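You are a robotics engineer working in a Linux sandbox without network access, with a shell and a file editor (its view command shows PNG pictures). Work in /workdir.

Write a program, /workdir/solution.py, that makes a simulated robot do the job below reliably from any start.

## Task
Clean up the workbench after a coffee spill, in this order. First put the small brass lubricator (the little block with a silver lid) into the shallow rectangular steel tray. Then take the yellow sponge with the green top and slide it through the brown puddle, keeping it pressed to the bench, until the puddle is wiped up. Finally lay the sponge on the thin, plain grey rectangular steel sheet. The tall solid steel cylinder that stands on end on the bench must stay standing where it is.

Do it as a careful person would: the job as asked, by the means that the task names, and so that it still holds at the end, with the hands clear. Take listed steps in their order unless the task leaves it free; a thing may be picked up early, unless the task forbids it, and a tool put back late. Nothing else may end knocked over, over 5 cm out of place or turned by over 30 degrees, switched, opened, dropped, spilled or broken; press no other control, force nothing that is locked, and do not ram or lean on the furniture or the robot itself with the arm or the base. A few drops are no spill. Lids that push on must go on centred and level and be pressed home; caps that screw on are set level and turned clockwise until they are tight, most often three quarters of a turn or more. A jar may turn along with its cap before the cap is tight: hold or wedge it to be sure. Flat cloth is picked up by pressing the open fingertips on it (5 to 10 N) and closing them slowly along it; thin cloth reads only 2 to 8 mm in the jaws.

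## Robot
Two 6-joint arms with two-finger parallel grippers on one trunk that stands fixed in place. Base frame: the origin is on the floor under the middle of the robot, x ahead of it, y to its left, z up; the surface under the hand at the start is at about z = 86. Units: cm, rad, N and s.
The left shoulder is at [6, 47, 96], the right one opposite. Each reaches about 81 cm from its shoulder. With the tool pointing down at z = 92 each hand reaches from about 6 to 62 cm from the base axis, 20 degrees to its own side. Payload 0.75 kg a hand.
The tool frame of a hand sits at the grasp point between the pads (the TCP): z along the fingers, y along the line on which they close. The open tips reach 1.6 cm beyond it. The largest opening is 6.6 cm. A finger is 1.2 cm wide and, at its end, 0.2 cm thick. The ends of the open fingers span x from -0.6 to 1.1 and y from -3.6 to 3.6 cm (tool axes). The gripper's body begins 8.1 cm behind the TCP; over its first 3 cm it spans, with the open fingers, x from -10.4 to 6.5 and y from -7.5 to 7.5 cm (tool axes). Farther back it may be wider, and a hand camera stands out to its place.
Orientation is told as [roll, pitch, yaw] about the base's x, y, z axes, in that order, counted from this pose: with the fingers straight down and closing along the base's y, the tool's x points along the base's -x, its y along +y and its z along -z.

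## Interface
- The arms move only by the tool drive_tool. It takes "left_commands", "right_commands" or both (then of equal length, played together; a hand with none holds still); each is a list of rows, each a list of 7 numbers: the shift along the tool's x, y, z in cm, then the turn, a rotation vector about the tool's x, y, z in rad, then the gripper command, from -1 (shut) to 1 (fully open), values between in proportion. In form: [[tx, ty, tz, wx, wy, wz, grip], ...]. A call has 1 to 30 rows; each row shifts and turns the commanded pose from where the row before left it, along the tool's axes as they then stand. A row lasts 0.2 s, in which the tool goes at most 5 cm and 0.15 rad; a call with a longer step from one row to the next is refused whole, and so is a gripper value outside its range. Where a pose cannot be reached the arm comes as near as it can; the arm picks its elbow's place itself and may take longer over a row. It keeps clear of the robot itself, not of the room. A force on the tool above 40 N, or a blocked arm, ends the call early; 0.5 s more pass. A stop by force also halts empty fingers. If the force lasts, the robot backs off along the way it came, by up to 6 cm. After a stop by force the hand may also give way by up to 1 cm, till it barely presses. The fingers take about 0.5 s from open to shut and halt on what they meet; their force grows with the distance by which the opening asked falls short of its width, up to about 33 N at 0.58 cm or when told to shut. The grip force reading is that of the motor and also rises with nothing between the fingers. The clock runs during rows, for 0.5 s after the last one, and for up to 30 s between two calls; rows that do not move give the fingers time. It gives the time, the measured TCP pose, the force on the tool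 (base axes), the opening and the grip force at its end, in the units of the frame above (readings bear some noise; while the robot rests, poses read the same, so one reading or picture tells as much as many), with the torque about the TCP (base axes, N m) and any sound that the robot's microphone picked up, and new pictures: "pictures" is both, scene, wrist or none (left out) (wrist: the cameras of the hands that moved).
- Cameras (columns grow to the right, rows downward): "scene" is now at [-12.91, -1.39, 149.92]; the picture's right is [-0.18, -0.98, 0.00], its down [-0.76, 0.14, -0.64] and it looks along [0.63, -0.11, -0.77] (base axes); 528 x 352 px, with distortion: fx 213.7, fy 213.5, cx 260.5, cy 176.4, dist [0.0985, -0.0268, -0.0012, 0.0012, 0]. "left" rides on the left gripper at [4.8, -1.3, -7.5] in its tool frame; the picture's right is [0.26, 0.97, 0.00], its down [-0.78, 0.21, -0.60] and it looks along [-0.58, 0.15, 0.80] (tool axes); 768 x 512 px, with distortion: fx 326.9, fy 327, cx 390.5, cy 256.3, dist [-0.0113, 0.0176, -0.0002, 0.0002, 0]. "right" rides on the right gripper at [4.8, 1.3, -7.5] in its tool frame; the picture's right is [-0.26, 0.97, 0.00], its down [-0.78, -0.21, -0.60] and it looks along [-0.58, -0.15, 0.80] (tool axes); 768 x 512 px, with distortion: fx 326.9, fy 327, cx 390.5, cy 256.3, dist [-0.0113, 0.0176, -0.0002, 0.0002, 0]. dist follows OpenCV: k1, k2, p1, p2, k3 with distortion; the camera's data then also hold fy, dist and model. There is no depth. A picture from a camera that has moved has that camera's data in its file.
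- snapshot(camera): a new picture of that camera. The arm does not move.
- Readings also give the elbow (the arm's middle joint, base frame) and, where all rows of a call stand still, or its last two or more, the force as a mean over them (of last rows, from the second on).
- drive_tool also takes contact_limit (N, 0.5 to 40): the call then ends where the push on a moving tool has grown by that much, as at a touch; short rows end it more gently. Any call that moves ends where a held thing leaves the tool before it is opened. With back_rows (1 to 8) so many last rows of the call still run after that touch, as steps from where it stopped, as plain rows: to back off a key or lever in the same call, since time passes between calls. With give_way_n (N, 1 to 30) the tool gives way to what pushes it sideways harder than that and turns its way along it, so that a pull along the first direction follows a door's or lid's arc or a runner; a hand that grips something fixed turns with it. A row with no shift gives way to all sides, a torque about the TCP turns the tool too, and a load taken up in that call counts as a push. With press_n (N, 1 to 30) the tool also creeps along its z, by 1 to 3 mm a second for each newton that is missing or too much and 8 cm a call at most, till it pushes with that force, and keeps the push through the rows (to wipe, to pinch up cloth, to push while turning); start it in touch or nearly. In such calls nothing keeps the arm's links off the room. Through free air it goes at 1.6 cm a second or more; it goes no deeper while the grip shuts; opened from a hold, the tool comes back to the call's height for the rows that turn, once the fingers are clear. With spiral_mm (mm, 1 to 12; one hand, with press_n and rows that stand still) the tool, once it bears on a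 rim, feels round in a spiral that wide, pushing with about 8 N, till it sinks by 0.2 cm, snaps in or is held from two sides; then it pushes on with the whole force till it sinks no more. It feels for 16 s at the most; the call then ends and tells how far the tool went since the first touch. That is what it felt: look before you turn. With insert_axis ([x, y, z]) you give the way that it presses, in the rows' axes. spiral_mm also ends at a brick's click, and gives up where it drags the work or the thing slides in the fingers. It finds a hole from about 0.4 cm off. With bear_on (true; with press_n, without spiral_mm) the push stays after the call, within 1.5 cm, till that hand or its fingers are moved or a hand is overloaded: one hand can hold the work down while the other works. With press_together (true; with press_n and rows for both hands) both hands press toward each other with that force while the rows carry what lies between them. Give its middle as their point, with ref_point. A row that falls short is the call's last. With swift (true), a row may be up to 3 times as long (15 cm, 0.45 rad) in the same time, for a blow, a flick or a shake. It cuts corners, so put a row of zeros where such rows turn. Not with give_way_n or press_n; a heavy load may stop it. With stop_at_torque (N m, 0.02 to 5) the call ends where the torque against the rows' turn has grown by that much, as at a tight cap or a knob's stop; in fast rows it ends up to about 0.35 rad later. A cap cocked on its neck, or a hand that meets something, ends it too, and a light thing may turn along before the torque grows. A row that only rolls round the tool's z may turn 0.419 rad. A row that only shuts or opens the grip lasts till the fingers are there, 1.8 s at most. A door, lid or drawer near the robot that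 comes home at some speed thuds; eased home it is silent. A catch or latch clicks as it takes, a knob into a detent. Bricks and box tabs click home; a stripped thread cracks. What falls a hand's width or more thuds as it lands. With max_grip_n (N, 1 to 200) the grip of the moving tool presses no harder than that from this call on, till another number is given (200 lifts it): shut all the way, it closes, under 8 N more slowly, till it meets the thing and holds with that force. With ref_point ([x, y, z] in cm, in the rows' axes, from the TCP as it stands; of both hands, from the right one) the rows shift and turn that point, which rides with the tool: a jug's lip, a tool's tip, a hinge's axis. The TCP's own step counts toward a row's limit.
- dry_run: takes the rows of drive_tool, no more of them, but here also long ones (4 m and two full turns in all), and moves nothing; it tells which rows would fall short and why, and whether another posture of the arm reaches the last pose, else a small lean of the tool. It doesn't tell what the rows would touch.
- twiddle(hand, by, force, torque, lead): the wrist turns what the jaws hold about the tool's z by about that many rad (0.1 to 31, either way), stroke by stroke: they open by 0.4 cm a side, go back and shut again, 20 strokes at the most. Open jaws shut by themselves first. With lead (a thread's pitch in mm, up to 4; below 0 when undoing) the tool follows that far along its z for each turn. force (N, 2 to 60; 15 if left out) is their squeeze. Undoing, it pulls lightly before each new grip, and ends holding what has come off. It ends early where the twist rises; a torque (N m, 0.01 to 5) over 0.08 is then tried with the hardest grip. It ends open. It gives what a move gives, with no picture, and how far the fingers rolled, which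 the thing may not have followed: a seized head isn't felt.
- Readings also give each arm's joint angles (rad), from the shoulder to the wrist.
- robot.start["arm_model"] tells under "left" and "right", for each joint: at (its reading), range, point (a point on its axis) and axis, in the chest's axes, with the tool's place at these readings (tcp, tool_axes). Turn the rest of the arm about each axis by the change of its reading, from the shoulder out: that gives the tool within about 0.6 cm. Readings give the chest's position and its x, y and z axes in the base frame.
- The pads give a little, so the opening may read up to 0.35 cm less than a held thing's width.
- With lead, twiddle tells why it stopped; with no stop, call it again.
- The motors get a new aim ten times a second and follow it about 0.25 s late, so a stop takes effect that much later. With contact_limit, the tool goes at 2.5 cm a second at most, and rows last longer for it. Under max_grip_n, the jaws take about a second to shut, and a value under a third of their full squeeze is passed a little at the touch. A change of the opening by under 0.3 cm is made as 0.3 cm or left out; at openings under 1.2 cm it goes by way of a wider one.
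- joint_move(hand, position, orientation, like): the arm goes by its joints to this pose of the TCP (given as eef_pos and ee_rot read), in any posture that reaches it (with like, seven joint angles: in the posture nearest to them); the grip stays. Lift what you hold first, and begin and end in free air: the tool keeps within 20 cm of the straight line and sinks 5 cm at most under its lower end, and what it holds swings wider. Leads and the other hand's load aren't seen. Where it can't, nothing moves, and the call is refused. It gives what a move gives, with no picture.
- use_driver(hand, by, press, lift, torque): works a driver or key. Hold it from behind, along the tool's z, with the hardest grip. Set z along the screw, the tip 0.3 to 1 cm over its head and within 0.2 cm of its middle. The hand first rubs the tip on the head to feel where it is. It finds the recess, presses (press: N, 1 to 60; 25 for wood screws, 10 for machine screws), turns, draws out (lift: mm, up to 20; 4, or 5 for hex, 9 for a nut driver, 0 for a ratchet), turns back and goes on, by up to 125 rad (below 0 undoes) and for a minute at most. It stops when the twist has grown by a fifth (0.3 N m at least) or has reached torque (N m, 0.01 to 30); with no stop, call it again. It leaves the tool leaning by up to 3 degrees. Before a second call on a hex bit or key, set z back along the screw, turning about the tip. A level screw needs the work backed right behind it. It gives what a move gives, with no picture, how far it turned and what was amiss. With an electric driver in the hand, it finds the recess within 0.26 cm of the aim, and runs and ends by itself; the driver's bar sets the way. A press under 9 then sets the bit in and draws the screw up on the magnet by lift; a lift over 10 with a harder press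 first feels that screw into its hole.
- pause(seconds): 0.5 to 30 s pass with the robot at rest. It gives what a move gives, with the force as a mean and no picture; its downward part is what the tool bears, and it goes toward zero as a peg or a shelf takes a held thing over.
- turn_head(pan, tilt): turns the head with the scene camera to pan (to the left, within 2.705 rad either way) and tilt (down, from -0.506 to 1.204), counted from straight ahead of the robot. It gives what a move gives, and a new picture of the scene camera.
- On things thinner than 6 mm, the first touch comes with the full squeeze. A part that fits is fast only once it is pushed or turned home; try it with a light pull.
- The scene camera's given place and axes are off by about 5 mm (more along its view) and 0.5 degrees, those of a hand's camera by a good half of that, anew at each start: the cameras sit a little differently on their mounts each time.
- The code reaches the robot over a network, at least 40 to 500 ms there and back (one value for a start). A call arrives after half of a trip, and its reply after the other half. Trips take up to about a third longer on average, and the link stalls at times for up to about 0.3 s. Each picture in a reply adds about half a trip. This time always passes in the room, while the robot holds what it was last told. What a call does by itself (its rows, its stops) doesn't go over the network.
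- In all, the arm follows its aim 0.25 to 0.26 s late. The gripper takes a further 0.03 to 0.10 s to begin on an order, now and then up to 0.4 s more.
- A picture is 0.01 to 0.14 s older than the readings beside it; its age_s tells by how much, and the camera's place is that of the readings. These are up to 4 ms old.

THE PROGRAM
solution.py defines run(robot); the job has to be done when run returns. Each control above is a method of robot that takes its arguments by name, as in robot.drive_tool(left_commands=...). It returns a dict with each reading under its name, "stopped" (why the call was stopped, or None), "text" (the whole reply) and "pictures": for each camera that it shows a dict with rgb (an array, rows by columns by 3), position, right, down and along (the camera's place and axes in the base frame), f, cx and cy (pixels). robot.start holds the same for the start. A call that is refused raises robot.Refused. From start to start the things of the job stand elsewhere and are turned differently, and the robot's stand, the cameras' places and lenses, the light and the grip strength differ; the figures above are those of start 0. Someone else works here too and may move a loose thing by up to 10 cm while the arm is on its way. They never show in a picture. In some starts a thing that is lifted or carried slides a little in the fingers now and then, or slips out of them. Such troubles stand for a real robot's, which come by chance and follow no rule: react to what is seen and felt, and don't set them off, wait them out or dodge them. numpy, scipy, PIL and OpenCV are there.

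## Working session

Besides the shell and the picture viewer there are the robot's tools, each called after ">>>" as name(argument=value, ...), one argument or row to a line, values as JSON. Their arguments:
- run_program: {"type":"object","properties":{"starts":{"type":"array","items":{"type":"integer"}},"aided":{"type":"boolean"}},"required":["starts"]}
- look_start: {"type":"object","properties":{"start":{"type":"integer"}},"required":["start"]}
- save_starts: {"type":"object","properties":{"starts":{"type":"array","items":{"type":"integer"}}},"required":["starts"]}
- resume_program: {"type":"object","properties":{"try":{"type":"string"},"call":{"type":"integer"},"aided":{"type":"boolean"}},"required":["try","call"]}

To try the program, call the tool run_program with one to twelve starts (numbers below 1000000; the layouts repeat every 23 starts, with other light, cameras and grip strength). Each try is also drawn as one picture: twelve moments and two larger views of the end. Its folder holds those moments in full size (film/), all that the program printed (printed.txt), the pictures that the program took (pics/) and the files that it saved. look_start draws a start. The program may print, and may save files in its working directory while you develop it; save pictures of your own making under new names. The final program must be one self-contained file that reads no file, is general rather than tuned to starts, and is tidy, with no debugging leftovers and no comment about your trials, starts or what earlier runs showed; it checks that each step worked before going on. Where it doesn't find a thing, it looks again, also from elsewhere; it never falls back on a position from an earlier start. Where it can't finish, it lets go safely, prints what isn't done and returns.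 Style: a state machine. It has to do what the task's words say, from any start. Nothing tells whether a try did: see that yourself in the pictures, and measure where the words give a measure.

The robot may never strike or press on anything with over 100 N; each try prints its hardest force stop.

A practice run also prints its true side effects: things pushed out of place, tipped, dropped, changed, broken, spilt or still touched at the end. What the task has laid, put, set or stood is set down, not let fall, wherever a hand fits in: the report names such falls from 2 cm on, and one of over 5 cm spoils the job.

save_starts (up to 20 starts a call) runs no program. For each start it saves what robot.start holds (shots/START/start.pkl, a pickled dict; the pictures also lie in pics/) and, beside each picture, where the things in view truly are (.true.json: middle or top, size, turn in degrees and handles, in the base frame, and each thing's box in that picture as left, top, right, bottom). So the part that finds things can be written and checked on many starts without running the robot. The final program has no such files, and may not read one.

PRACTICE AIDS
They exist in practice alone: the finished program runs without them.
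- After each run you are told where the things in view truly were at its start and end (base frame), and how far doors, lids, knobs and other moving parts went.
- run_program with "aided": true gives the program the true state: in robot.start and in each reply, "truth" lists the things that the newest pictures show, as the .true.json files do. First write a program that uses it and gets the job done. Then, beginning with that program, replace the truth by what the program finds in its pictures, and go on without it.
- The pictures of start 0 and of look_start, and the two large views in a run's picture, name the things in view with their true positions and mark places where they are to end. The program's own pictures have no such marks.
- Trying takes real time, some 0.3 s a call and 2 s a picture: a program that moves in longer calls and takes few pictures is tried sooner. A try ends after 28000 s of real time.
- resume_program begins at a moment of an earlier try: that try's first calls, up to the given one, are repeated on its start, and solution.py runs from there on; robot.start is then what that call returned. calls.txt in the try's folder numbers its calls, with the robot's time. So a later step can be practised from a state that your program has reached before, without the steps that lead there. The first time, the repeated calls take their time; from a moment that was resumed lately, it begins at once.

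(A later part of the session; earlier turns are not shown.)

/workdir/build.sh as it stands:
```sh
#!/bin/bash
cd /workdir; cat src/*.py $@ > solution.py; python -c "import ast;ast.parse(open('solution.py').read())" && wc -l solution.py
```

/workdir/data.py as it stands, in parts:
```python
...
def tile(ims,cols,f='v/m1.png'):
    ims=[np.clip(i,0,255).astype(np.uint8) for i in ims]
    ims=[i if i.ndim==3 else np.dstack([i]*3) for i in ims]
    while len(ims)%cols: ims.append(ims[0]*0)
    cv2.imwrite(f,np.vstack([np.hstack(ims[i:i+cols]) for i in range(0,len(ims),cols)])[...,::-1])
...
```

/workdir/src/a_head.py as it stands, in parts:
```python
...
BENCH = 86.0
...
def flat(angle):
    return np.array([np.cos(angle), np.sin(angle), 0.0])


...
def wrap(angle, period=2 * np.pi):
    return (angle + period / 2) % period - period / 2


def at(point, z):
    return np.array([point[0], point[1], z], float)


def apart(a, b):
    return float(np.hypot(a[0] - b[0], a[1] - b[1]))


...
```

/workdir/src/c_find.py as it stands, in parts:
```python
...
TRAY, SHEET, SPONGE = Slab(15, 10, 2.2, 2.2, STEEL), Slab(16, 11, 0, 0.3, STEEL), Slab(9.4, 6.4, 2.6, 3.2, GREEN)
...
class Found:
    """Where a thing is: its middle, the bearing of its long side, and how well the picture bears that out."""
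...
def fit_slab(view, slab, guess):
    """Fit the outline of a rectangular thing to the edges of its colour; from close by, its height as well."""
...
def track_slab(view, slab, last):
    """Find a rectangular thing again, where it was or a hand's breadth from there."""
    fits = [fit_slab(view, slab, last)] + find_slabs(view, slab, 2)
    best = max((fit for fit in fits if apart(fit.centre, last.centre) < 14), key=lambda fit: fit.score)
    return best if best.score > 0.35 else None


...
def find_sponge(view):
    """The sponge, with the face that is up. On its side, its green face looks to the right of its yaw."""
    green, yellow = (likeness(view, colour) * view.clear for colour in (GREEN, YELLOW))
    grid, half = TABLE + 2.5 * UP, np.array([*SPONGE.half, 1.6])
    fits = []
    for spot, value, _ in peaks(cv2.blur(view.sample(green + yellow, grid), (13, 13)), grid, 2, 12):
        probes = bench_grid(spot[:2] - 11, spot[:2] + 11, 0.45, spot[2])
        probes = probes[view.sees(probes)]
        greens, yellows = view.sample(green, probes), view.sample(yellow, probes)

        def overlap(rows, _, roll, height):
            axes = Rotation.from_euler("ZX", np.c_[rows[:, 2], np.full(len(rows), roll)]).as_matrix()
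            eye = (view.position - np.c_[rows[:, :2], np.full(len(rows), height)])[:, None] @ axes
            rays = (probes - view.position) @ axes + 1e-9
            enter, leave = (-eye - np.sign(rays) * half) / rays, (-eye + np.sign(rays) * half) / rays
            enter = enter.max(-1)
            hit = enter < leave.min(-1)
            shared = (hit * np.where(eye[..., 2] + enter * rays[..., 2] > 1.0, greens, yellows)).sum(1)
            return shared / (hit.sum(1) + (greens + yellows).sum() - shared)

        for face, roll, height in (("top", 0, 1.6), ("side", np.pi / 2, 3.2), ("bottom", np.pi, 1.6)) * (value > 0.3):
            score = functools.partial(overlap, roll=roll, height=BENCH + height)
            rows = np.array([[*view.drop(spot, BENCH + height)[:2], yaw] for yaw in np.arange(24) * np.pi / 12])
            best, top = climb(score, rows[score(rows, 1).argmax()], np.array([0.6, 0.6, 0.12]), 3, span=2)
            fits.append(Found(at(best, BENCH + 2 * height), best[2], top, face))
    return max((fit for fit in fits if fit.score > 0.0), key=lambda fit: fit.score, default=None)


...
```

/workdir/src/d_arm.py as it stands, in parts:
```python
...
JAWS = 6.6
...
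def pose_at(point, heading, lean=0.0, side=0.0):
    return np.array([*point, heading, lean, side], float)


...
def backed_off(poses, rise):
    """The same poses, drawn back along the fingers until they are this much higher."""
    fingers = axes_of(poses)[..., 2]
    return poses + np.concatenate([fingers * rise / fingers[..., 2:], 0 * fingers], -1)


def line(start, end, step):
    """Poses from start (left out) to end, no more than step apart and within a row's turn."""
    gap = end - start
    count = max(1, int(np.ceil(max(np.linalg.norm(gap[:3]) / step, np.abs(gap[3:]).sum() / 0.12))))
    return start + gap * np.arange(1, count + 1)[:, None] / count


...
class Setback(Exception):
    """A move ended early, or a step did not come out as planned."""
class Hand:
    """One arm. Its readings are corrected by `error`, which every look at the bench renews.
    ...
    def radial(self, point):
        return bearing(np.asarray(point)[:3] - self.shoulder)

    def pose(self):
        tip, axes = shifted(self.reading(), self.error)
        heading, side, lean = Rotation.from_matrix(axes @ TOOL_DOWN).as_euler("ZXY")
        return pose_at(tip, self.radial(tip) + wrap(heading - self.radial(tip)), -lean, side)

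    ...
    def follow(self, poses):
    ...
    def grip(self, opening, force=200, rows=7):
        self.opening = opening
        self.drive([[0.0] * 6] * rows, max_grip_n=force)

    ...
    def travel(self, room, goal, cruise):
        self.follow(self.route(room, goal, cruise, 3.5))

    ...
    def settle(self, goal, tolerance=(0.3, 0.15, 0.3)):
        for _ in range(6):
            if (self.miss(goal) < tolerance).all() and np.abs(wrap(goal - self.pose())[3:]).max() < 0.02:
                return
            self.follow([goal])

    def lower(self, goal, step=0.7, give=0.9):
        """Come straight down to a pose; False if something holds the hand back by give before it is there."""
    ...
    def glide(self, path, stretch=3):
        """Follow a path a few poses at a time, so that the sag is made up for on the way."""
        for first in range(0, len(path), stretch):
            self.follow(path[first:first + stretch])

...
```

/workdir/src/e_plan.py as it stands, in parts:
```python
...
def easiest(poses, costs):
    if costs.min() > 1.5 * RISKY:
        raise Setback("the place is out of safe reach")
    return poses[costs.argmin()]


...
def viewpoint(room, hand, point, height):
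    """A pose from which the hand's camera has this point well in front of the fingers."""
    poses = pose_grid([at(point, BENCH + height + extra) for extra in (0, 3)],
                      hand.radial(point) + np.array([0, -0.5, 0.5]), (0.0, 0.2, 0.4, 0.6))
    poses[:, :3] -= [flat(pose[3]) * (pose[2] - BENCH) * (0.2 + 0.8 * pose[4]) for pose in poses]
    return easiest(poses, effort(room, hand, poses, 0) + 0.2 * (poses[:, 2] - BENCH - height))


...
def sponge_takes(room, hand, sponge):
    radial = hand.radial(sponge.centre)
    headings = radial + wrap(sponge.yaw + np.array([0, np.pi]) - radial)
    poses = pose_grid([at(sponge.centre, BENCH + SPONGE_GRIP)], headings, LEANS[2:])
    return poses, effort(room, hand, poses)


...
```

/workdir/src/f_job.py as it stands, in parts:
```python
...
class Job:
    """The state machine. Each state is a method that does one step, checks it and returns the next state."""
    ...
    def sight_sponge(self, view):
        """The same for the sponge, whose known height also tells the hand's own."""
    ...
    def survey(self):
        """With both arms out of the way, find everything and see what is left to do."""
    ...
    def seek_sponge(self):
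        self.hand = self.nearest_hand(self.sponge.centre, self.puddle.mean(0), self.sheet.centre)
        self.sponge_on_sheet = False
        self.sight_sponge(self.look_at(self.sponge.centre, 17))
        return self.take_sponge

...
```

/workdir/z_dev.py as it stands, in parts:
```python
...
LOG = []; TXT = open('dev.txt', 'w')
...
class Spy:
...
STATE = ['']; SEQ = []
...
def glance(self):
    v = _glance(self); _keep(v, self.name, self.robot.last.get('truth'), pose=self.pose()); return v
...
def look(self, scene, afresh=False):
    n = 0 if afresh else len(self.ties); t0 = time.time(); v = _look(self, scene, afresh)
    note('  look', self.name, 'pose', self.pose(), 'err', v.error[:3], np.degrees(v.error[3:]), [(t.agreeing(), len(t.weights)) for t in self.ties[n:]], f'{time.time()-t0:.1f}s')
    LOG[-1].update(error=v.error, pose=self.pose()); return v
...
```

```bash
cd /workdir && sed -i 's/fit.score > 0.0), key/fit.score > 0.5), key/' src/c_find.py && cat > e_lib.py <<'E'

class Lab:
    def __init__(s, robot):
        s.robot = Spy(robot); s.job = Job(s.robot); s.out = open('exp.txt', 'w')
        _d = Hand.drive
        def tolerant(self, *a, **k):
            try: _d(self, *a, **k)
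            except Setback as e:
                if 'left the tool' not in str(e): raise
                s.p('STOP')
        Hand.drive = tolerant
        s.job.block_in_tray = True; s.job.survey(); s.job.seek_sponge(); s.h = s.job.hand; s.home = s.job.sponge.centre.copy()
    def p(s, *a): print(*a, end=' ', file=s.out, flush=True)
    def show(s, tag, quiet=False):
        s.view = s.h.glance(); t = s.t = [t for t in s.robot.last.get('truth', []) if t['name'] == 'sponge'][0]; LOG[-1]['tag'] = tag
        top = t['top_z'] - 86
        if not quiet: s.p(f"{tag}:" + ('ok' if top < 3.35 else f"{t['centre'][2]-86:.1f}/{top:.1f}"))
        return top
    def tip_over(s, f):
        h = s.h; way = flat(f.yaw + np.pi / 2); h.opening = 0
        a = pose_at(at(f.centre - 3.8 * way, BENCH + 5.2), h.radial(f.centre), 0.15)
        h.travel(s.job.room, a + [0, 0, 3, 0, 0, 0], BENCH + 9); h.lower(a)
        h.glide(line(a, a + np.r_[5.8 * way, 0, 0, 0], 0.6), 5); h.rise(BENCH + 9); h.grip(JAWS)
    def ready(s):
        h, job = s.h, s.job
        for _ in range(4):
            h.rise(BENCH + 8.5); h.opening = JAWS
            h.travel(job.room, viewpoint(job.room, h, s.t['centre'] if hasattr(s, 't') else job.sponge.centre, 14), BENCH + 8.5)
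            f = find_sponge(h.look(job.scene, afresh=True)); s.show('', True)
            if f and f.face == 'top':
                job.sponge = f; job.sight_sponge(s.view); break
            s.p('[', f and f.face, ']')
            if f and f.face == 'side': s.tip_over(f)
        else: raise Setback('no reset')
        for rise in (9, 3.5):
            s.goal = easiest(*sponge_takes(job.room, h, job.sponge))
            h.travel(job.room, backed_off(s.goal, rise), BENCH + 4.3); h.settle(backed_off(s.goal, rise)); job.sight_sponge(h.look(job.scene))
    def target(s, z=0.9):
        g = s.goal.copy(); g[:3] = at(s.job.sponge.centre, BENCH + z); g[3] += wrap(s.job.sponge.yaw - g[3], np.pi); return g
    def aim(s):
        s.h.settle(backed_off(s.target(), 3.5)); s.job.sight_sponge(s.h.glance()); return s.target()
    def strip(s, kind):
        h = s.h; p = h.pose()
        if kind == 'press':
            h.grip(3.8); h.lower(backed_off(p, BENCH + 2.5 - p[2]), give=3); h.grip(5.4); h.rise(p[2], 0.7); h.grip(JAWS)
        elif kind == 'clap':
            h.grip(4.0); h.grip(JAWS)
        elif kind == 'sway':
            d = np.r_[flat(p[3] + np.pi / 2), 0, 0, 0]; h.follow([p + d, p, p - d, p])
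        elif kind == 'along':
            d = np.r_[flat(p[3]), 0, 0, 0]; h.follow([p + d, p, p - d, p])
        elif kind == 'up':
            h.rise(p[2] + 1.2)
        return s.show(kind)
E
cat > e_io.py <<'E'

def run(robot):
    lab = Lab(robot); h, job = lab.h, lab.job; strips = itertools.cycle(['press', 'clap', 'sway', 'up', 'along'])
    try:
        lab.ready()
        for trial in range(30):
            STATE[0] = f'{trial}'; entry = 'VH'[trial % 2]; leave = ['slow', 'back', 'fast', 'drop', 'back'][trial % 5]
            g = lab.aim(); fwd = np.r_[flat(g[3]), 0, 0, 0]; side = flat(g[3] + np.pi / 2)
            lab.p(f'\n{trial} {entry}')
            if entry == 'V':
                h.settle(backed_off(g, 2.9), (0.3, 0.04, 0.25)); h.follow([backed_off(g, 1.6)]); lab.p(f'{(h.pose() - g)[:3] @ side:+.2f}'); h.lower(g)
            else:
                h.follow(line(h.pose(), g - 6.8 * fwd + [0, 0, 3.4, 0, 0, 0], 2)); h.lower(g - 6.8 * fwd, 1.2)
                h.settle(g - 6.1 * fwd, (0.3, 0.04, 0.25)); h.follow([g - 4.5 * fwd]); lab.p(f'{(h.pose() - g)[:3] @ side:+.2f}'); h.glide(line(g - 4.5 * fwd, g, 0.9), 2)
            top = lab.show('in'); moved = apart(fit_slab(lab.view, SPONGE, job.sponge).centre, job.sponge.centre); lab.p(f'mv{moved:.1f}')
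            if top < 3.35 and moved < 1:
                h.grip(0, 8); lab.p(f'w{h.width:.1f}'); h.rise(g[2] + 2.5); lab.p(f'w{h.width:.1f}'); h.lower(g); h.grip(JAWS); lab.show('open')
            elif entry == 'H': leave = 'back'
            else: leave = 'slow'
            p = h.pose(); clear = backed_off(p, BENCH + 4.3 - p[2])
            if leave == 'slow': h.glide(line(p, clear, 0.6), 1)
            if leave == 'fast': h.follow([clear])
            if leave == 'back':
                before = np.array(lab.t['centre']); h.glide(line(p, p - 6.8 * fwd, 0.9), 2); lab.show('', True); lab.p(f"drag{apart(lab.t['centre'], before):.1f}"); h.rise(clear[2])
            if leave == 'drop':
                h.rise(BENCH + 2.2, 0.6); h.grip(5.6); h.rise(BENCH + 3.6); h.grip(JAWS); h.rise(clear[2])
            top = lab.show(leave)
            if 3.35 < top < 6.3:
                top = lab.strip(next(strips))
                for _ in range(2):
                    if 3.35 < top < 6.3: top = lab.strip('press')
            if top > 3.35 or apart(lab.t['centre'], job.sponge.centre) > 3: lab.ready()
    except Exception: traceback.print_exc(file=lab.out)
    pickle.dump(LOG, open('log.pkl', 'wb'))
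E
./build.sh z_dev.py e_lib.py e_io.py
```

```text
1358 solution.py
```

>>> run_program(
  starts=[1,13],
  aided=true,
)

```text
start 1: the program ran to its end; ended at 1197 s after 967 calls; force stops 0; side effects: none; picture: runs/022_start1/film.png
truly, at the start (base frame, cm): brass lubricator middle [30.2, -11.0, 87.5], turned -165.0 degrees; steel parts tray middle [45.4, -21.7, 87.1], turned -177.0 degrees; sponge middle [33.7, 17.5, 87.6]; steel tender panel middle [51.1, 16.1, 86.1], turned -176.0 degrees; steel billet middle [45.1, -44.6, 93.0], turned -54.0 degrees; 15 mm spanner middle [52.0, -4.5, 86.4], turned -88.0 degrees; sanding block middle [55.5, 29.5, 87.5], turned -2.0 degrees
truly, at the end (base frame, cm): brass lubricator middle [30.2, -11.0, 87.5], turned -165.0 degrees; steel parts tray middle [45.4, -21.7, 87.1], turned -177.0 degrees; sponge middle [36.2, 5.0, 87.6]; steel tender panel middle [51.1, 16.0, 86.1], turned -176.0 degrees; steel billet middle [45.1, -44.6, 93.0], turned -54.0 degrees; 15 mm spanner middle [52.0, -4.5, 86.4], turned -88.0 degrees; sanding block middle [55.5, 29.5, 87.5], turned -2.0 degrees; new change gear middle [65.0, -10.0, 86.6], turned -90.0 degrees; mesh rig crank middle [61.0, -44.1, 90.0], turned to 0.0 degrees (shut 0.0, open 360.0); bath timer middle [75.8, 15.5, 91.2], turned to 0.0 degrees (shut 0.0, open 180.0); top tool chest drawer middle [41.6, -29.0, 66.5], slid to 0.0 (shut 0.0, open 37.5); cleaning fluid bottle middle [75.0, 29.5, 91.5], turned -80.0 degrees; cleaning fluid cap middle [75.0, 29.5, 96.6], turned -80.0 degrees
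truly, parts that move: bronze bush slides from 0 (shut) to 13 (open) mm: 0 at the start, 0 to 0 on the way, 0 at the end; spoke's cross strip turns from 0 (shut) to 360 (open) degrees: 0 at the start, 0 to 0 on the way, 0 at the end; mesh rig crank turns from 0 (shut) to 360 (open) degrees: 0 at the start, 0 to 0 on the way, 0 at the end; bath timer turns from 0 (shut) to 180 (open) degrees: 0 at the start, 0 to 0 on the way, 0 at the end; top tool chest drawer slides from 0 (shut) to 375 (open) mm: 0 at the start, 0 to 0 on the way, 0 at the end

start 13: the program ran to its end; ended at 320 s after 282 calls; force stops 0; side effects: sponge is still touched; picture: runs/022_start13/film.png
truly, at the start (base frame, cm): brass lubricator middle [41.6, -4.1, 87.5], turned -158.0 degrees; steel parts tray middle [58.8, -23.7, 87.1], turned 17.0 degrees; sponge middle [30.1, 14.9, 87.6]; steel tender panel middle [55.0, 14.0, 86.1], turned -90.0 degrees; steel billet middle [34.3, -30.1, 93.0], turned -117.0 degrees; 15 mm spanner middle [52.0, -4.5, 86.4], turned -88.0 degrees; new change gear middle [65.0, -10.0, 86.6], turned -90.0 degrees; sanding block middle [55.5, 29.5, 87.5], turned -2.0 degrees; top tool chest drawer middle [41.6, -29.0, 66.5], slid to 0.0 (shut 0.0, open 37.5); mesh rig crank middle [61.0, -44.1, 90.0], turned to 0.0 degrees (shut 0.0, open 360.0); oily eccentric middle [68.0, 12.0, 86.8], turned -40.0 degrees
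truly, at the end (base frame, cm): brass lubricator middle [41.6, -4.1, 87.5], turned -158.0 degrees; steel parts tray middle [58.8, -23.7, 87.1], turned 17.0 degrees; sponge middle [21.8, 19.4, 102.1]; steel tender panel middle [55.0, 14.0, 86.1], turned -90.0 degrees; steel billet middle [34.3, -30.1, 93.0], turned -117.0 degrees; mesh rig crank middle [61.0, -44.1, 90.0], turned to 0.0 degrees (shut 0.0, open 360.0); sanding block middle [55.5, 29.5, 87.5], turned -2.0 degrees; 15 mm spanner middle [52.0, -4.5, 86.4], turned -88.0 degrees
truly, parts that move: top tool chest drawer slides from 0 (shut) to 375 (open) mm: 0 at the start, 0 to 0 on the way, 0 at the end; mesh rig crank turns from 0 (shut) to 360 (open) degrees: 0 at the start, 0 to 0 on the way, 0 at the end; bronze bush slides from 0 (shut) to 13 (open) mm: 0 at the start, 0 to 0 on the way, 0 at the end; spoke's cross strip turns from 0 (shut) to 360 (open) degrees: 0 at the start, 0 to 0 on the way, 0 at the end
```

```bash
cd /workdir && for s in 1 13; do cat runs/022_start$s/exp.txt; echo; done
```

```text
0 V +0.02 in:ok mv0.1 w4.6 w4.3 open:ok slow:2.2/4.4 press:ok 
1 H +0.07 in:ok mv2.1 drag0.1 back:ok 
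2 V -0.05 in:ok mv0.0 w4.4 w4.2 open:ok fast:ok 
3 H -0.02 in:ok mv0.0 w4.5 w4.3 open:ok drop:ok 
4 V +0.07 in:ok mv0.0 w4.6 w4.3 open:ok drag0.1 back:ok 
5 H -0.07 in:ok mv0.1 w4.5 w4.3 open:ok slow:ok 
6 V -0.01 in:ok mv0.1 w4.6 w4.3 open:ok drag0.1 back:ok 
7 H -0.11 in:ok mv1.5 drag0.0 back:ok 
8 V -0.09 in:ok mv0.1 w4.7 w4.3 open:ok drop:ok 
9 H +0.10 in:ok mv1.5 drag0.1 back:ok 
10 V +0.01 in:ok mv0.1 w4.5 w4.3 open:ok slow:ok 
11 H -0.03 in:ok mv0.0 w4.5 w4.2 open:ok drag0.1 back:ok 
12 V +0.07 in:ok mv0.1 w4.7 w4.3 open:ok fast:2.0/4.0 clap:2.1/4.2 press:ok 
13 H -0.01 in:ok mv0.1 w4.5 w4.2 open:ok drop:ok 
14 V -0.09 in:ok mv0.0 w4.6 w4.3 open:ok drag0.0 back:ok 
15 H +0.06 in:ok mv2.5 drag0.0 back:ok 
16 V -0.02 in:ok mv0.1 w4.9 w4.3 open:ok drag0.1 back:ok 
17 H -0.10 in:ok mv1.5 drag0.0 back:ok 
18 V +0.04 in:ok mv0.1 w4.7 w4.3 open:ok drop:ok 
19 H +0.00 in:ok mv0.9 w4.5 w4.2 open:ok drag0.1 back:ok 
20 V -0.02 in:ok mv0.1 w4.6 w4.3 open:ok slow:2.2/4.3 sway:ok 
21 H +0.10 in:ok mv0.2 w3.0 w1.2 open:ok drag0.0 back:ok 
22 V -0.03 in:ok mv0.1 w4.6 w4.3 open:ok fast:2.1/4.2 up:2.8/5.4 press:ok 
23 H +0.04 in:ok mv1.3 drag0.0 back:ok 
24 V +0.06 in:3.3/6.5 mv1.8 slow:3.3/6.5 [ side ] 
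25 H -0.14 in:ok mv2.3 drag0.0 back:ok 
26 V -0.01 in:ok mv0.1 w4.9 w4.3 open:ok drag0.1 back:ok 
27 H -0.13 in:ok mv1.6 drag0.0 back:ok 
28 V +0.08 in:3.3/6.6 mv1.7 slow:3.2/6.5 [ side ] 
29 H -0.03 in:ok mv1.6 drag0.0 back:ok 

0 V -0.08 in:ok mv0.1 w5.0 w4.8 open:ok slow:2.2/4.3 press:ok 
1 H +0.06 in:ok mv1.7 drag0.0 back:ok 
2 V -0.12 in:ok mv0.1 w5.0 w4.8 open:ok fast:2.1/4.2 clap:2.3/4.5 press:ok 
3 H +0.00 in:ok mv0.3 w5.0 w5.0 open:ok drop:ok 
4 V -0.01 in:ok mv0.1 w5.0 w4.8 open:ok drag0.0 back:ok 
5 H +0.00 in:ok mv0.0 w5.0 w4.8 open:ok slow:ok 
6 V +0.02 in:ok mv0.1 w5.0 w4.8 open:ok drag0.1 back:ok 
7 H +0.06 in:ok mv0.1 w4.8 w4.9 open:ok fast:ok 
8 V +0.05 in:3.0/6.0 mv1.7 slow:6.5/9.6 [ None ] [ None ] [ None ] [ None ] Traceback (most recent call last):
  File "solution.py", line 1356, in run
    if top > 3.35 or apart(lab.t['centre'], job.sponge.centre) > 3: lab.ready()
                                                                    ~~~~~~~~~^^
  File "solution.py", line 1304, in ready
    else: raise Setback('no reset')
          ^^^^^^^^^^^^^^^^^^^^^^^^^
<run_path>.Setback: no reset
```

```bash
cd /workdir
python - <<'E'
from data import *
L=[e for e in pickle.load(open('runs/022_start1/log.pkl','rb')) if e.get('tag')=='in']
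ims=[]
for i in (1,3,7,9,15,17,19,21,23,25,27,29):
    im=cv2.resize(L[i]['pic']['rgb'],(384,256),interpolation=cv2.INTER_AREA); cv2.putText(im,f"{L[i]['state']}",(3,250),0,.7,(255,0,0),2); ims.append(im)
tile(ims,4)
E
```

```text
(no output)
```

View /workdir/v/m1.png

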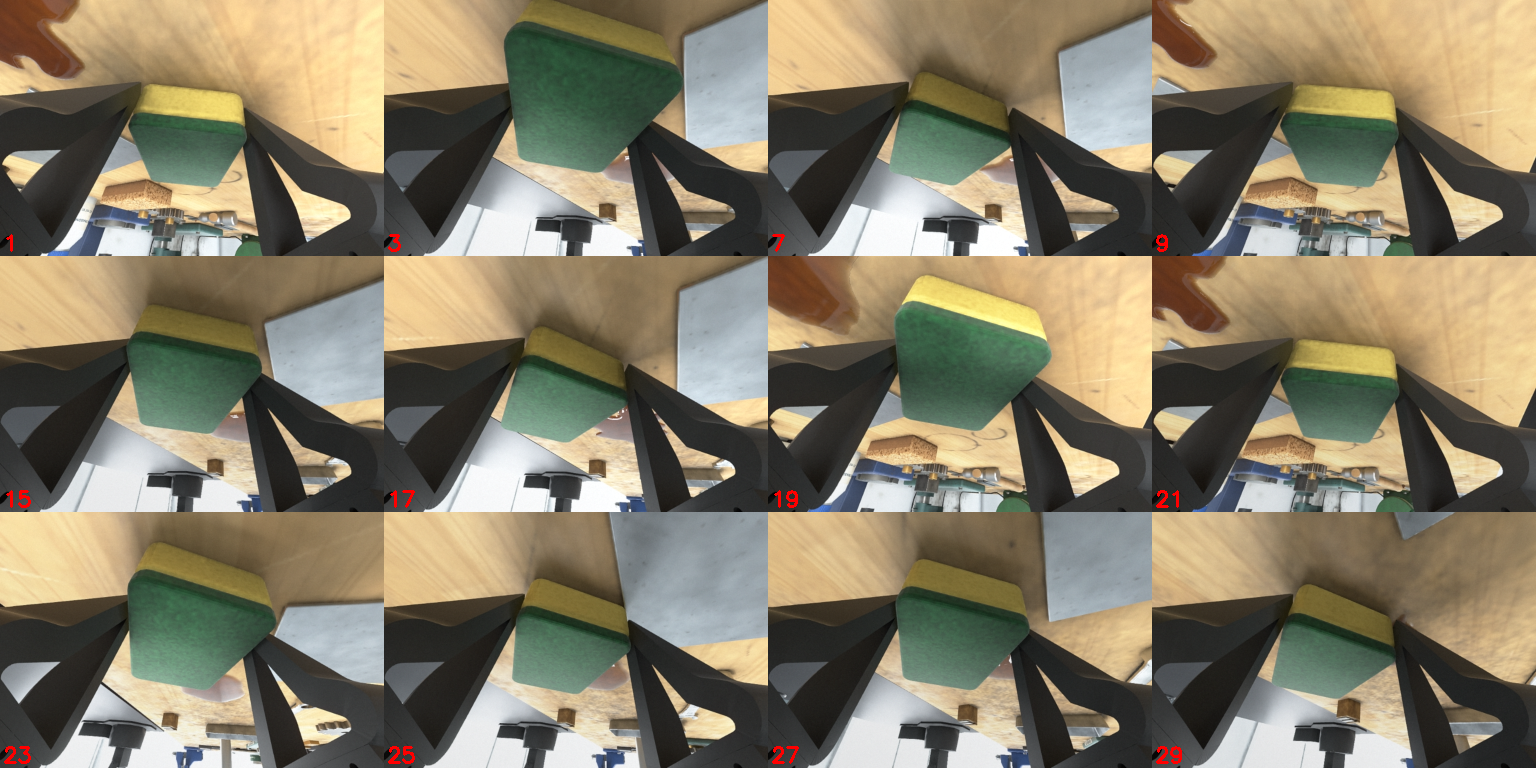

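```bash
cd /workdir && cat > e_h.py <<'E'

def run(robot):
    lab = Lab(robot); h, job = lab.h, lab.job; rng = np.random.default_rng(1); R = []
    def sight():
        lab.show('', True); f = track_slab(lab.view, SPONGE, job.sponge); return f
    def take(f):
        h.error[2] += 0.5 * np.clip(SPONGE.high - f.centre[2], -.4, .4); job.sponge = Found(at(f.centre, SPONGE.high), f.yaw, f.score)
    def mouth(z, back):
        g = lab.target(z); g[:3] -= back * flat(g[3]); return g
    try:
        lab.ready(); g = mouth(0.9, 6.8)
        h.follow(line(h.pose(), g + [0, 0, 3.4, 0, 0, 0], 2)); h.lower(g, 1.2)
        for trial in range(36):
            STATE[0] = f'{trial}'; z = (0.9, 2.1)[trial % 2]; off = rng.choice([-.04, 0, .04])
            h.settle(mouth(z, 6.6)); take(sight())
            g = mouth(z, 5.9); side = flat(g[3] + np.pi / 2); g[:3] += off * side
            h.settle(g, (0.15, 0.03, 0.25)); f = sight(); take(f); g = mouth(z, 5.9)
            seen = (h.pose() - g)[:3] @ side; p = h.pose(); g[:3] += off * side
            fwd = np.r_[flat(g[3]), 0, 0, 0]; h.follow([g + 1.4 * fwd]); after = (h.pose() - g)[:3] @ side + off
            f2 = sight(); push = (f2.centre - job.sponge.centre) @ fwd[:3]; turn = np.degrees(wrap(f2.yaw - f.yaw, np.pi))
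            lab.p(f'\nz{z} seen{seen:+.2f} after{after:+.2f} fz{f.centre[2]-86:.1f} push{push:+.1f} turn{turn:+.0f}')
            if push < 0.25:
                h.glide(line(g + 1.4 * fwd, g + 5.6 * fwd, 0.9), 2); f3 = sight(); lab.p(f"IN push{(f3.centre - job.sponge.centre) @ fwd[:3]:+.1f}")
                f2 = Found(at(f3.centre, SPONGE.high), f3.yaw, 0)
            job.sponge = Found(at(f2.centre, SPONGE.high), f2.yaw, 0)
            p = h.pose(); h.glide(line(p, g - 0.7 * fwd, 0.9), 2)
    except Exception: traceback.print_exc(file=lab.out)
    pickle.dump(LOG, open('log.pkl', 'wb'))
E
./build.sh z_dev.py e_lib.py e_h.py
```

```text
1352 solution.py
```

>>> run_program(
  starts=[1,13],
  aided=true,
)

```text
start 1: the program ran to its end; ended at 616 s after 601 calls; force stops 0; side effects: none; picture: runs/023_start1/film.png
truly, at the start (base frame, cm): brass lubricator middle [30.2, -11.0, 87.5], turned -165.0 degrees; steel parts tray middle [45.4, -21.7, 87.1], turned -177.0 degrees; sponge middle [33.7, 17.5, 87.6]; steel tender panel middle [51.1, 16.1, 86.1], turned -176.0 degrees; steel billet middle [45.1, -44.6, 93.0], turned -54.0 degrees; 15 mm spanner middle [52.0, -4.5, 86.4], turned -88.0 degrees; sanding block middle [55.5, 29.5, 87.5], turned -2.0 degrees
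truly, at the end (base frame, cm): brass lubricator middle [30.2, -11.0, 87.5], turned -165.0 degrees; steel parts tray middle [45.4, -21.7, 87.1], turned -177.0 degrees; sponge middle [36.8, 54.9, 87.6]; steel tender panel middle [51.1, 16.1, 86.1], turned -176.0 degrees; steel billet middle [45.1, -44.6, 93.0], turned -54.0 degrees; hammer middle [51.5, 66.0, 87.6], turned -88.0 degrees; bronze bush middle [63.0, 47.0, 88.2], slid to 0.0 (shut 0.0, open 1.3); gear with a started bush middle [63.0, 47.0, 87.0], turned -90.0 degrees; sanding block middle [55.5, 29.5, 87.5], turned -2.0 degrees; bronze bush middle [63.0, 38.0, 88.2], slid to 0.0 (shut 0.0, open 1.3); gear with a started bush middle [63.0, 38.0, 87.0], turned -90.0 degrees; drilled steel strake middle [55.2, 75.8, 86.4], turned -88.0 degrees; drilled steel strake middle [58.6, 76.4, 86.4], turned -90.0 degrees; drilled steel strake middle [62.0, 77.0, 86.4], turned -92.0 degrees; mesh rig crank middle [61.0, -44.1, 90.0], turned to 0.0 degrees (shut 0.0, open 360.0); sooty clack valve middle [68.4, 21.3, 87.8], turned -60.0 degrees
truly, parts that move: bronze bush slides from 0 (shut) to 13 (open) mm: 0 at the start, 0 to 0 on the way, 0 at the end; spoke's cross strip turns from 0 (shut) to 360 (open) degrees: 0 at the start, 0 to 0 on the way, 0 at the end; mesh rig crank turns from 0 (shut) to 360 (open) degrees: 0 at the start, 0 to 0 on the way, 0 at the end; bath timer turns from 0 (shut) to 180 (open) degrees: 0 at the start, 0 to 0 on the way, 0 at the end

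start 13: the program ran to its end; ended at 521 s after 578 calls; force stops 0; side effects: none; picture: runs/023_start13/film.png
truly, at the start (base frame, cm): brass lubricator middle [41.6, -4.1, 87.5], turned -158.0 degrees; steel parts tray middle [58.8, -23.7, 87.1], turned 17.0 degrees; sponge middle [30.1, 14.9, 87.6]; steel tender panel middle [55.0, 14.0, 86.1], turned -90.0 degrees; steel billet middle [34.3, -30.1, 93.0], turned -117.0 degrees; 15 mm spanner middle [52.0, -4.5, 86.4], turned -88.0 degrees; new change gear middle [65.0, -10.0, 86.6], turned -90.0 degrees; sanding block middle [55.5, 29.5, 87.5], turned -2.0 degrees; top tool chest drawer middle [41.6, -29.0, 66.5], slid to 0.0 (shut 0.0, open 37.5); mesh rig crank middle [61.0, -44.1, 90.0], turned to 0.0 degrees (shut 0.0, open 360.0); oily eccentric middle [68.0, 12.0, 86.8], turned -40.0 degrees
truly, at the end (base frame, cm): brass lubricator middle [41.6, -4.1, 87.5], turned -158.0 degrees; steel parts tray middle [58.8, -23.7, 87.1], turned 17.0 degrees; sponge middle [34.5, -6.0, 87.6]; steel tender panel middle [55.0, 14.0, 86.1], turned -90.0 degrees; steel billet middle [34.3, -30.1, 93.0], turned -117.0 degrees; 15 mm spanner middle [52.0, -4.5, 86.4], turned -88.0 degrees; new change gear middle [65.0, -10.0, 86.6], turned -90.0 degrees; sanding block middle [55.5, 29.5, 87.5], turned -2.0 degrees; oily eccentric middle [68.0, 12.0, 86.8], turned -40.0 degrees; mesh rig crank middle [61.0, -44.1, 90.0], turned to 0.0 degrees (shut 0.0, open 360.0); top tool chest drawer middle [41.6, -29.0, 66.5], slid to 0.0 (shut 0.0, open 37.5); sooty clack valve middle [68.4, 21.3, 87.8], turned -60.0 degrees
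truly, parts that move: top tool chest drawer slides from 0 (shut) to 375 (open) mm: 0 at the start, 0 to 0 on the way, 0 at the end; mesh rig crank turns from 0 (shut) to 360 (open) degrees: 0 at the start, 0 to 0 on the way, 0 at the end; bronze bush slides from 0 (shut) to 13 (open) mm: 0 at the start, 0 to 0 on the way, 0 at the end; spoke's cross strip turns from 0 (shut) to 360 (open) degrees: 0 at the start, 0 to 0 on the way, 0 at the end; bath timer turns from 0 (shut) to 180 (open) degrees: 0 at the start, 0 to 0 on the way, 0 at the end; second tool chest drawer slides from 0 (shut) to 375 (open) mm: 0 at the start, 0 to 0 on the way, 0 at the end
```

```bash
cd /workdir && for s in 1 13; do sort -t' ' -k1,1 -k3.6,3g runs/023_start$s/exp.txt | sed 's/seen//;s/after//;s/push//g;s/turn/t/;s/fz//'; echo; done
```

```text
z0.9 -0.04 -0.15 3.2 +0.2 t-1 IN +3.6 
z0.9 -0.22 -0.05 3.2 -0.0 t-0 IN -0.1 
z0.9 -0.04 -0.04 3.2 +0.0 t+0 IN +0.2 
z0.9 -0.14 -0.03 3.2 -0.0 t+0 IN -0.1 
z0.9 +0.02 -0.01 3.2 -0.1 t-0 IN +0.6 
z0.9 +0.09 -0.01 3.2 -0.0 t-0 IN +0.5 
z0.9 -0.05 +0.01 3.2 -0.1 t+0 IN -0.1 
z0.9 -0.11 +0.01 3.1 -0.0 t+0 IN +0.0 
z0.9 +0.01 +0.02 3.2 -0.0 t+0 IN -0.0 
z0.9 +0.02 +0.03 3.2 +0.1 t+2 IN +3.6 
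z0.9 +0.03 +0.04 3.1 +0.1 t+1 IN +2.1 
z0.9 -0.02 +0.04 3.2 -0.0 t-0 IN +0.5 
z0.9 +0.03 +0.05 3.2 -0.0 t-0 IN +0.0 
z0.9 -0.09 +0.06 3.2 +0.1 t+0 IN +3.8 
z0.9 +0.05 +0.09 3.2 +0.1 t+1 IN +3.6 
z0.9 -0.06 +0.13 3.2 +0.4 t+2 
z0.9 +0.18 +0.14 3.2 +0.2 t+2 IN +3.7 
z0.9 +0.01 +0.17 3.2 +0.2 t+1 IN +3.6 
z2.1 -0.07 -0.10 3.1 -0.1 t+0 IN -0.0 
z2.1 +0.00 -0.09 3.2 -0.0 t+0 IN +0.0 
z2.1 -0.05 -0.07 3.2 -0.0 t+0 IN +0.1 
z2.1 -0.06 -0.07 3.2 -0.0 t+0 IN +1.6 
z2.1 +0.00 -0.06 3.2 -0.1 t+0 IN +1.0 
z2.1 +0.08 -0.06 3.3 -0.0 t+0 IN +0.2 
z2.1 +0.01 -0.04 3.2 -0.0 t-0 IN +0.6 
z2.1 -0.03 -0.04 3.2 -0.0 t+0 IN +0.0 
z2.1 -0.08 -0.03 3.2 -0.1 t+0 IN +0.1 
z2.1 -0.03 -0.02 3.2 -0.1 t-0 IN -0.1 
z2.1 +0.13 -0.00 3.2 -0.1 t-0 IN +1.6 
z2.1 -0.04 +0.00 3.2 -0.1 t+0 IN +1.4 
z2.1 -0.03 +0.02 3.2 -0.0 t+0 IN -0.1 
z2.1 -0.11 +0.02 3.2 -0.0 t+0 IN +1.6 
z2.1 +0.05 +0.04 3.2 -0.0 t+0 IN +2.2 
z2.1 +0.06 +0.08 3.2 +0.0 t+0 IN +3.0 
z2.1 -0.01 +0.08 3.2 -0.0 t+0 IN +1.8 
z2.1 +0.03 +0.09 3.2 +0.0 t+0 IN +2.4 


z0.9 +0.06 -0.15 3.2 +0.2 t-1 IN +0.3 
z0.9 -0.04 -0.06 3.2 -0.0 t+0 IN +0.2 
z0.9 -0.09 -0.06 3.2 -0.0 t+0 IN +0.1 
z0.9 +0.01 -0.05 3.2 +0.0 t-1 IN +3.4 
z0.9 -0.08 -0.03 3.2 -0.1 t-0 IN +0.0 
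z0.9 -0.04 -0.02 3.2 -0.1 t+0 IN +0.1 
z0.9 +0.03 -0.01 3.2 -0.0 t-0 IN +0.2 
z0.9 +0.02 +0.00 3.2 +0.0 t+0 IN +0.3 
z0.9 +0.05 +0.01 3.2 +0.0 t+0 IN +0.4 
z0.9 +0.06 +0.01 3.0 +0.0 t-0 IN +0.1 
z0.9 +0.06 +0.01 3.2 -0.0 t-0 IN +0.2 
z0.9 +0.07 +0.01 3.2 -0.0 t+0 IN +0.5 
z0.9 +0.14 +0.01 3.2 -0.0 t-0 IN +0.2 
z0.9 +0.01 +0.02 3.2 -0.1 t+0 IN +0.8 
z0.9 -0.00 +0.04 3.2 -0.0 t+0 IN +0.2 
z0.9 +0.01 +0.09 3.2 +0.0 t+1 IN +0.3 
z0.9 +0.02 +0.09 3.2 +0.1 t+1 IN +2.2 
z0.9 +0.11 +0.12 3.2 +0.3 t+2 
z2.1 +0.03 -0.07 3.2 -0.0 t-0 IN +1.3 
z2.1 +0.01 -0.06 3.2 -0.0 t+0 IN +0.1 
z2.1 +0.04 -0.06 3.2 -0.0 t+0 IN +0.2 
z2.1 +0.02 -0.04 3.2 -0.0 t+0 IN +0.3 
z2.1 +0.02 -0.04 3.2 -0.0 t-0 IN +0.4 
z2.1 -0.08 -0.04 3.2 -0.0 t+0 IN +0.2 
z2.1 -0.02 -0.02 3.2 -0.0 t-0 IN +1.0 
z2.1 +0.04 -0.01 3.2 -0.0 t-0 IN +0.8 
z2.1 +0.05 -0.01 3.2 -0.1 t-0 IN +0.2 
z2.1 -0.03 -0.01 3.2 -0.0 t+0 IN +3.0 
z2.1 -0.11 -0.01 3.2 -0.0 t-0 IN +0.1 
z2.1 +0.02 +0.01 3.2 -0.0 t-0 IN +0.2 
z2.1 -0.14 +0.02 3.2 +0.0 t+0 IN +0.4 
z2.1 +0.04 +0.03 3.2 -0.0 t-0 IN +0.2 
z2.1 +0.08 +0.05 3.2 -0.1 t+0 IN +1.3 
z2.1 -0.00 +0.07 3.2 -0.0 t+0 IN +1.3 
z2.1 +0.08 +0.08 3.2 -0.1 t+0 IN +3.0 
z2.1 +0.03 +0.17 3.2 +0.0 t+0 IN +1.2 
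```

```bash
cd /workdir && ls && cat build.sh && wc -l src/* *.py | tail -60
```

```text
build.sh
data.py
dev.py
e1.py
e2.py
e3.py
e4.py
e_dip.py
e_fr.py
e_fr2.py
e_grab.py
e_h.py
e_io.py
e_lib.py
e_rel.py
e_scoop.py
e_sp.py
e_top.py
hv.pkl
lg.py
lib0.py
load.py
mont.py
old
pics
reg.py
runs
shots
solution.py
src
start0
t1.py
t10.py
t11.py
t12.py
t13.py
t14.py
t15.py
t16.py
t17.py
t18.py
t19.py
t2.py
t20.py
t21.py
t22.py
t23.py
t24.py
t25.py
t26.py
t27.py
t28.py
t29.py
t3.py
t30.py
t31.py
t32.py
t4.py
t5.py
t6.py
t7.py
t8.py
t9.py
tab.py
v
x_hand.py
z_dev.py
#!/bin/bash
cd /workdir; cat src/*.py $@ > solution.py; python -c "import ast;ast.parse(open('solution.py').read())" && wc -l solution.py
   287 src/f_job.py
    30 data.py
    33 dev.py
    28 e1.py
    25 e2.py
    18 e3.py
     8 e4.py
    30 e_dip.py
    17 e_fr.py
    34 e_fr2.py
    21 e_grab.py
    28 e_h.py
    34 e_io.py
    54 e_lib.py
    22 e_rel.py
    47 e_scoop.py
    40 e_sp.py
    33 e_top.py
    10 lg.py
    34 lib0.py
    11 load.py
    11 mont.py
    91 reg.py
  1352 solution.py
    19 t1.py
    24 t10.py
     8 t11.py
    18 t12.py
     7 t13.py
     7 t14.py
     7 t15.py
     8 t16.py
     8 t17.py
     5 t18.py
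    11 t19.py
    30 t2.py
     7 t20.py
    13 t21.py
     8 t22.py
    11 t23.py
     8 t24.py
    14 t25.py
    46 t26.py
     8 t27.py
    13 t28.py
    10 t29.py
    14 t3.py
    22 t30.py
     5 t31.py
    12 t32.py
    18 t4.py
    44 t5.py
    25 t6.py
    15 t7.py
    11 t8.py
     6 t9.py
    12 tab.py
    64 x_hand.py
    61 z_dev.py
  3819 total
```

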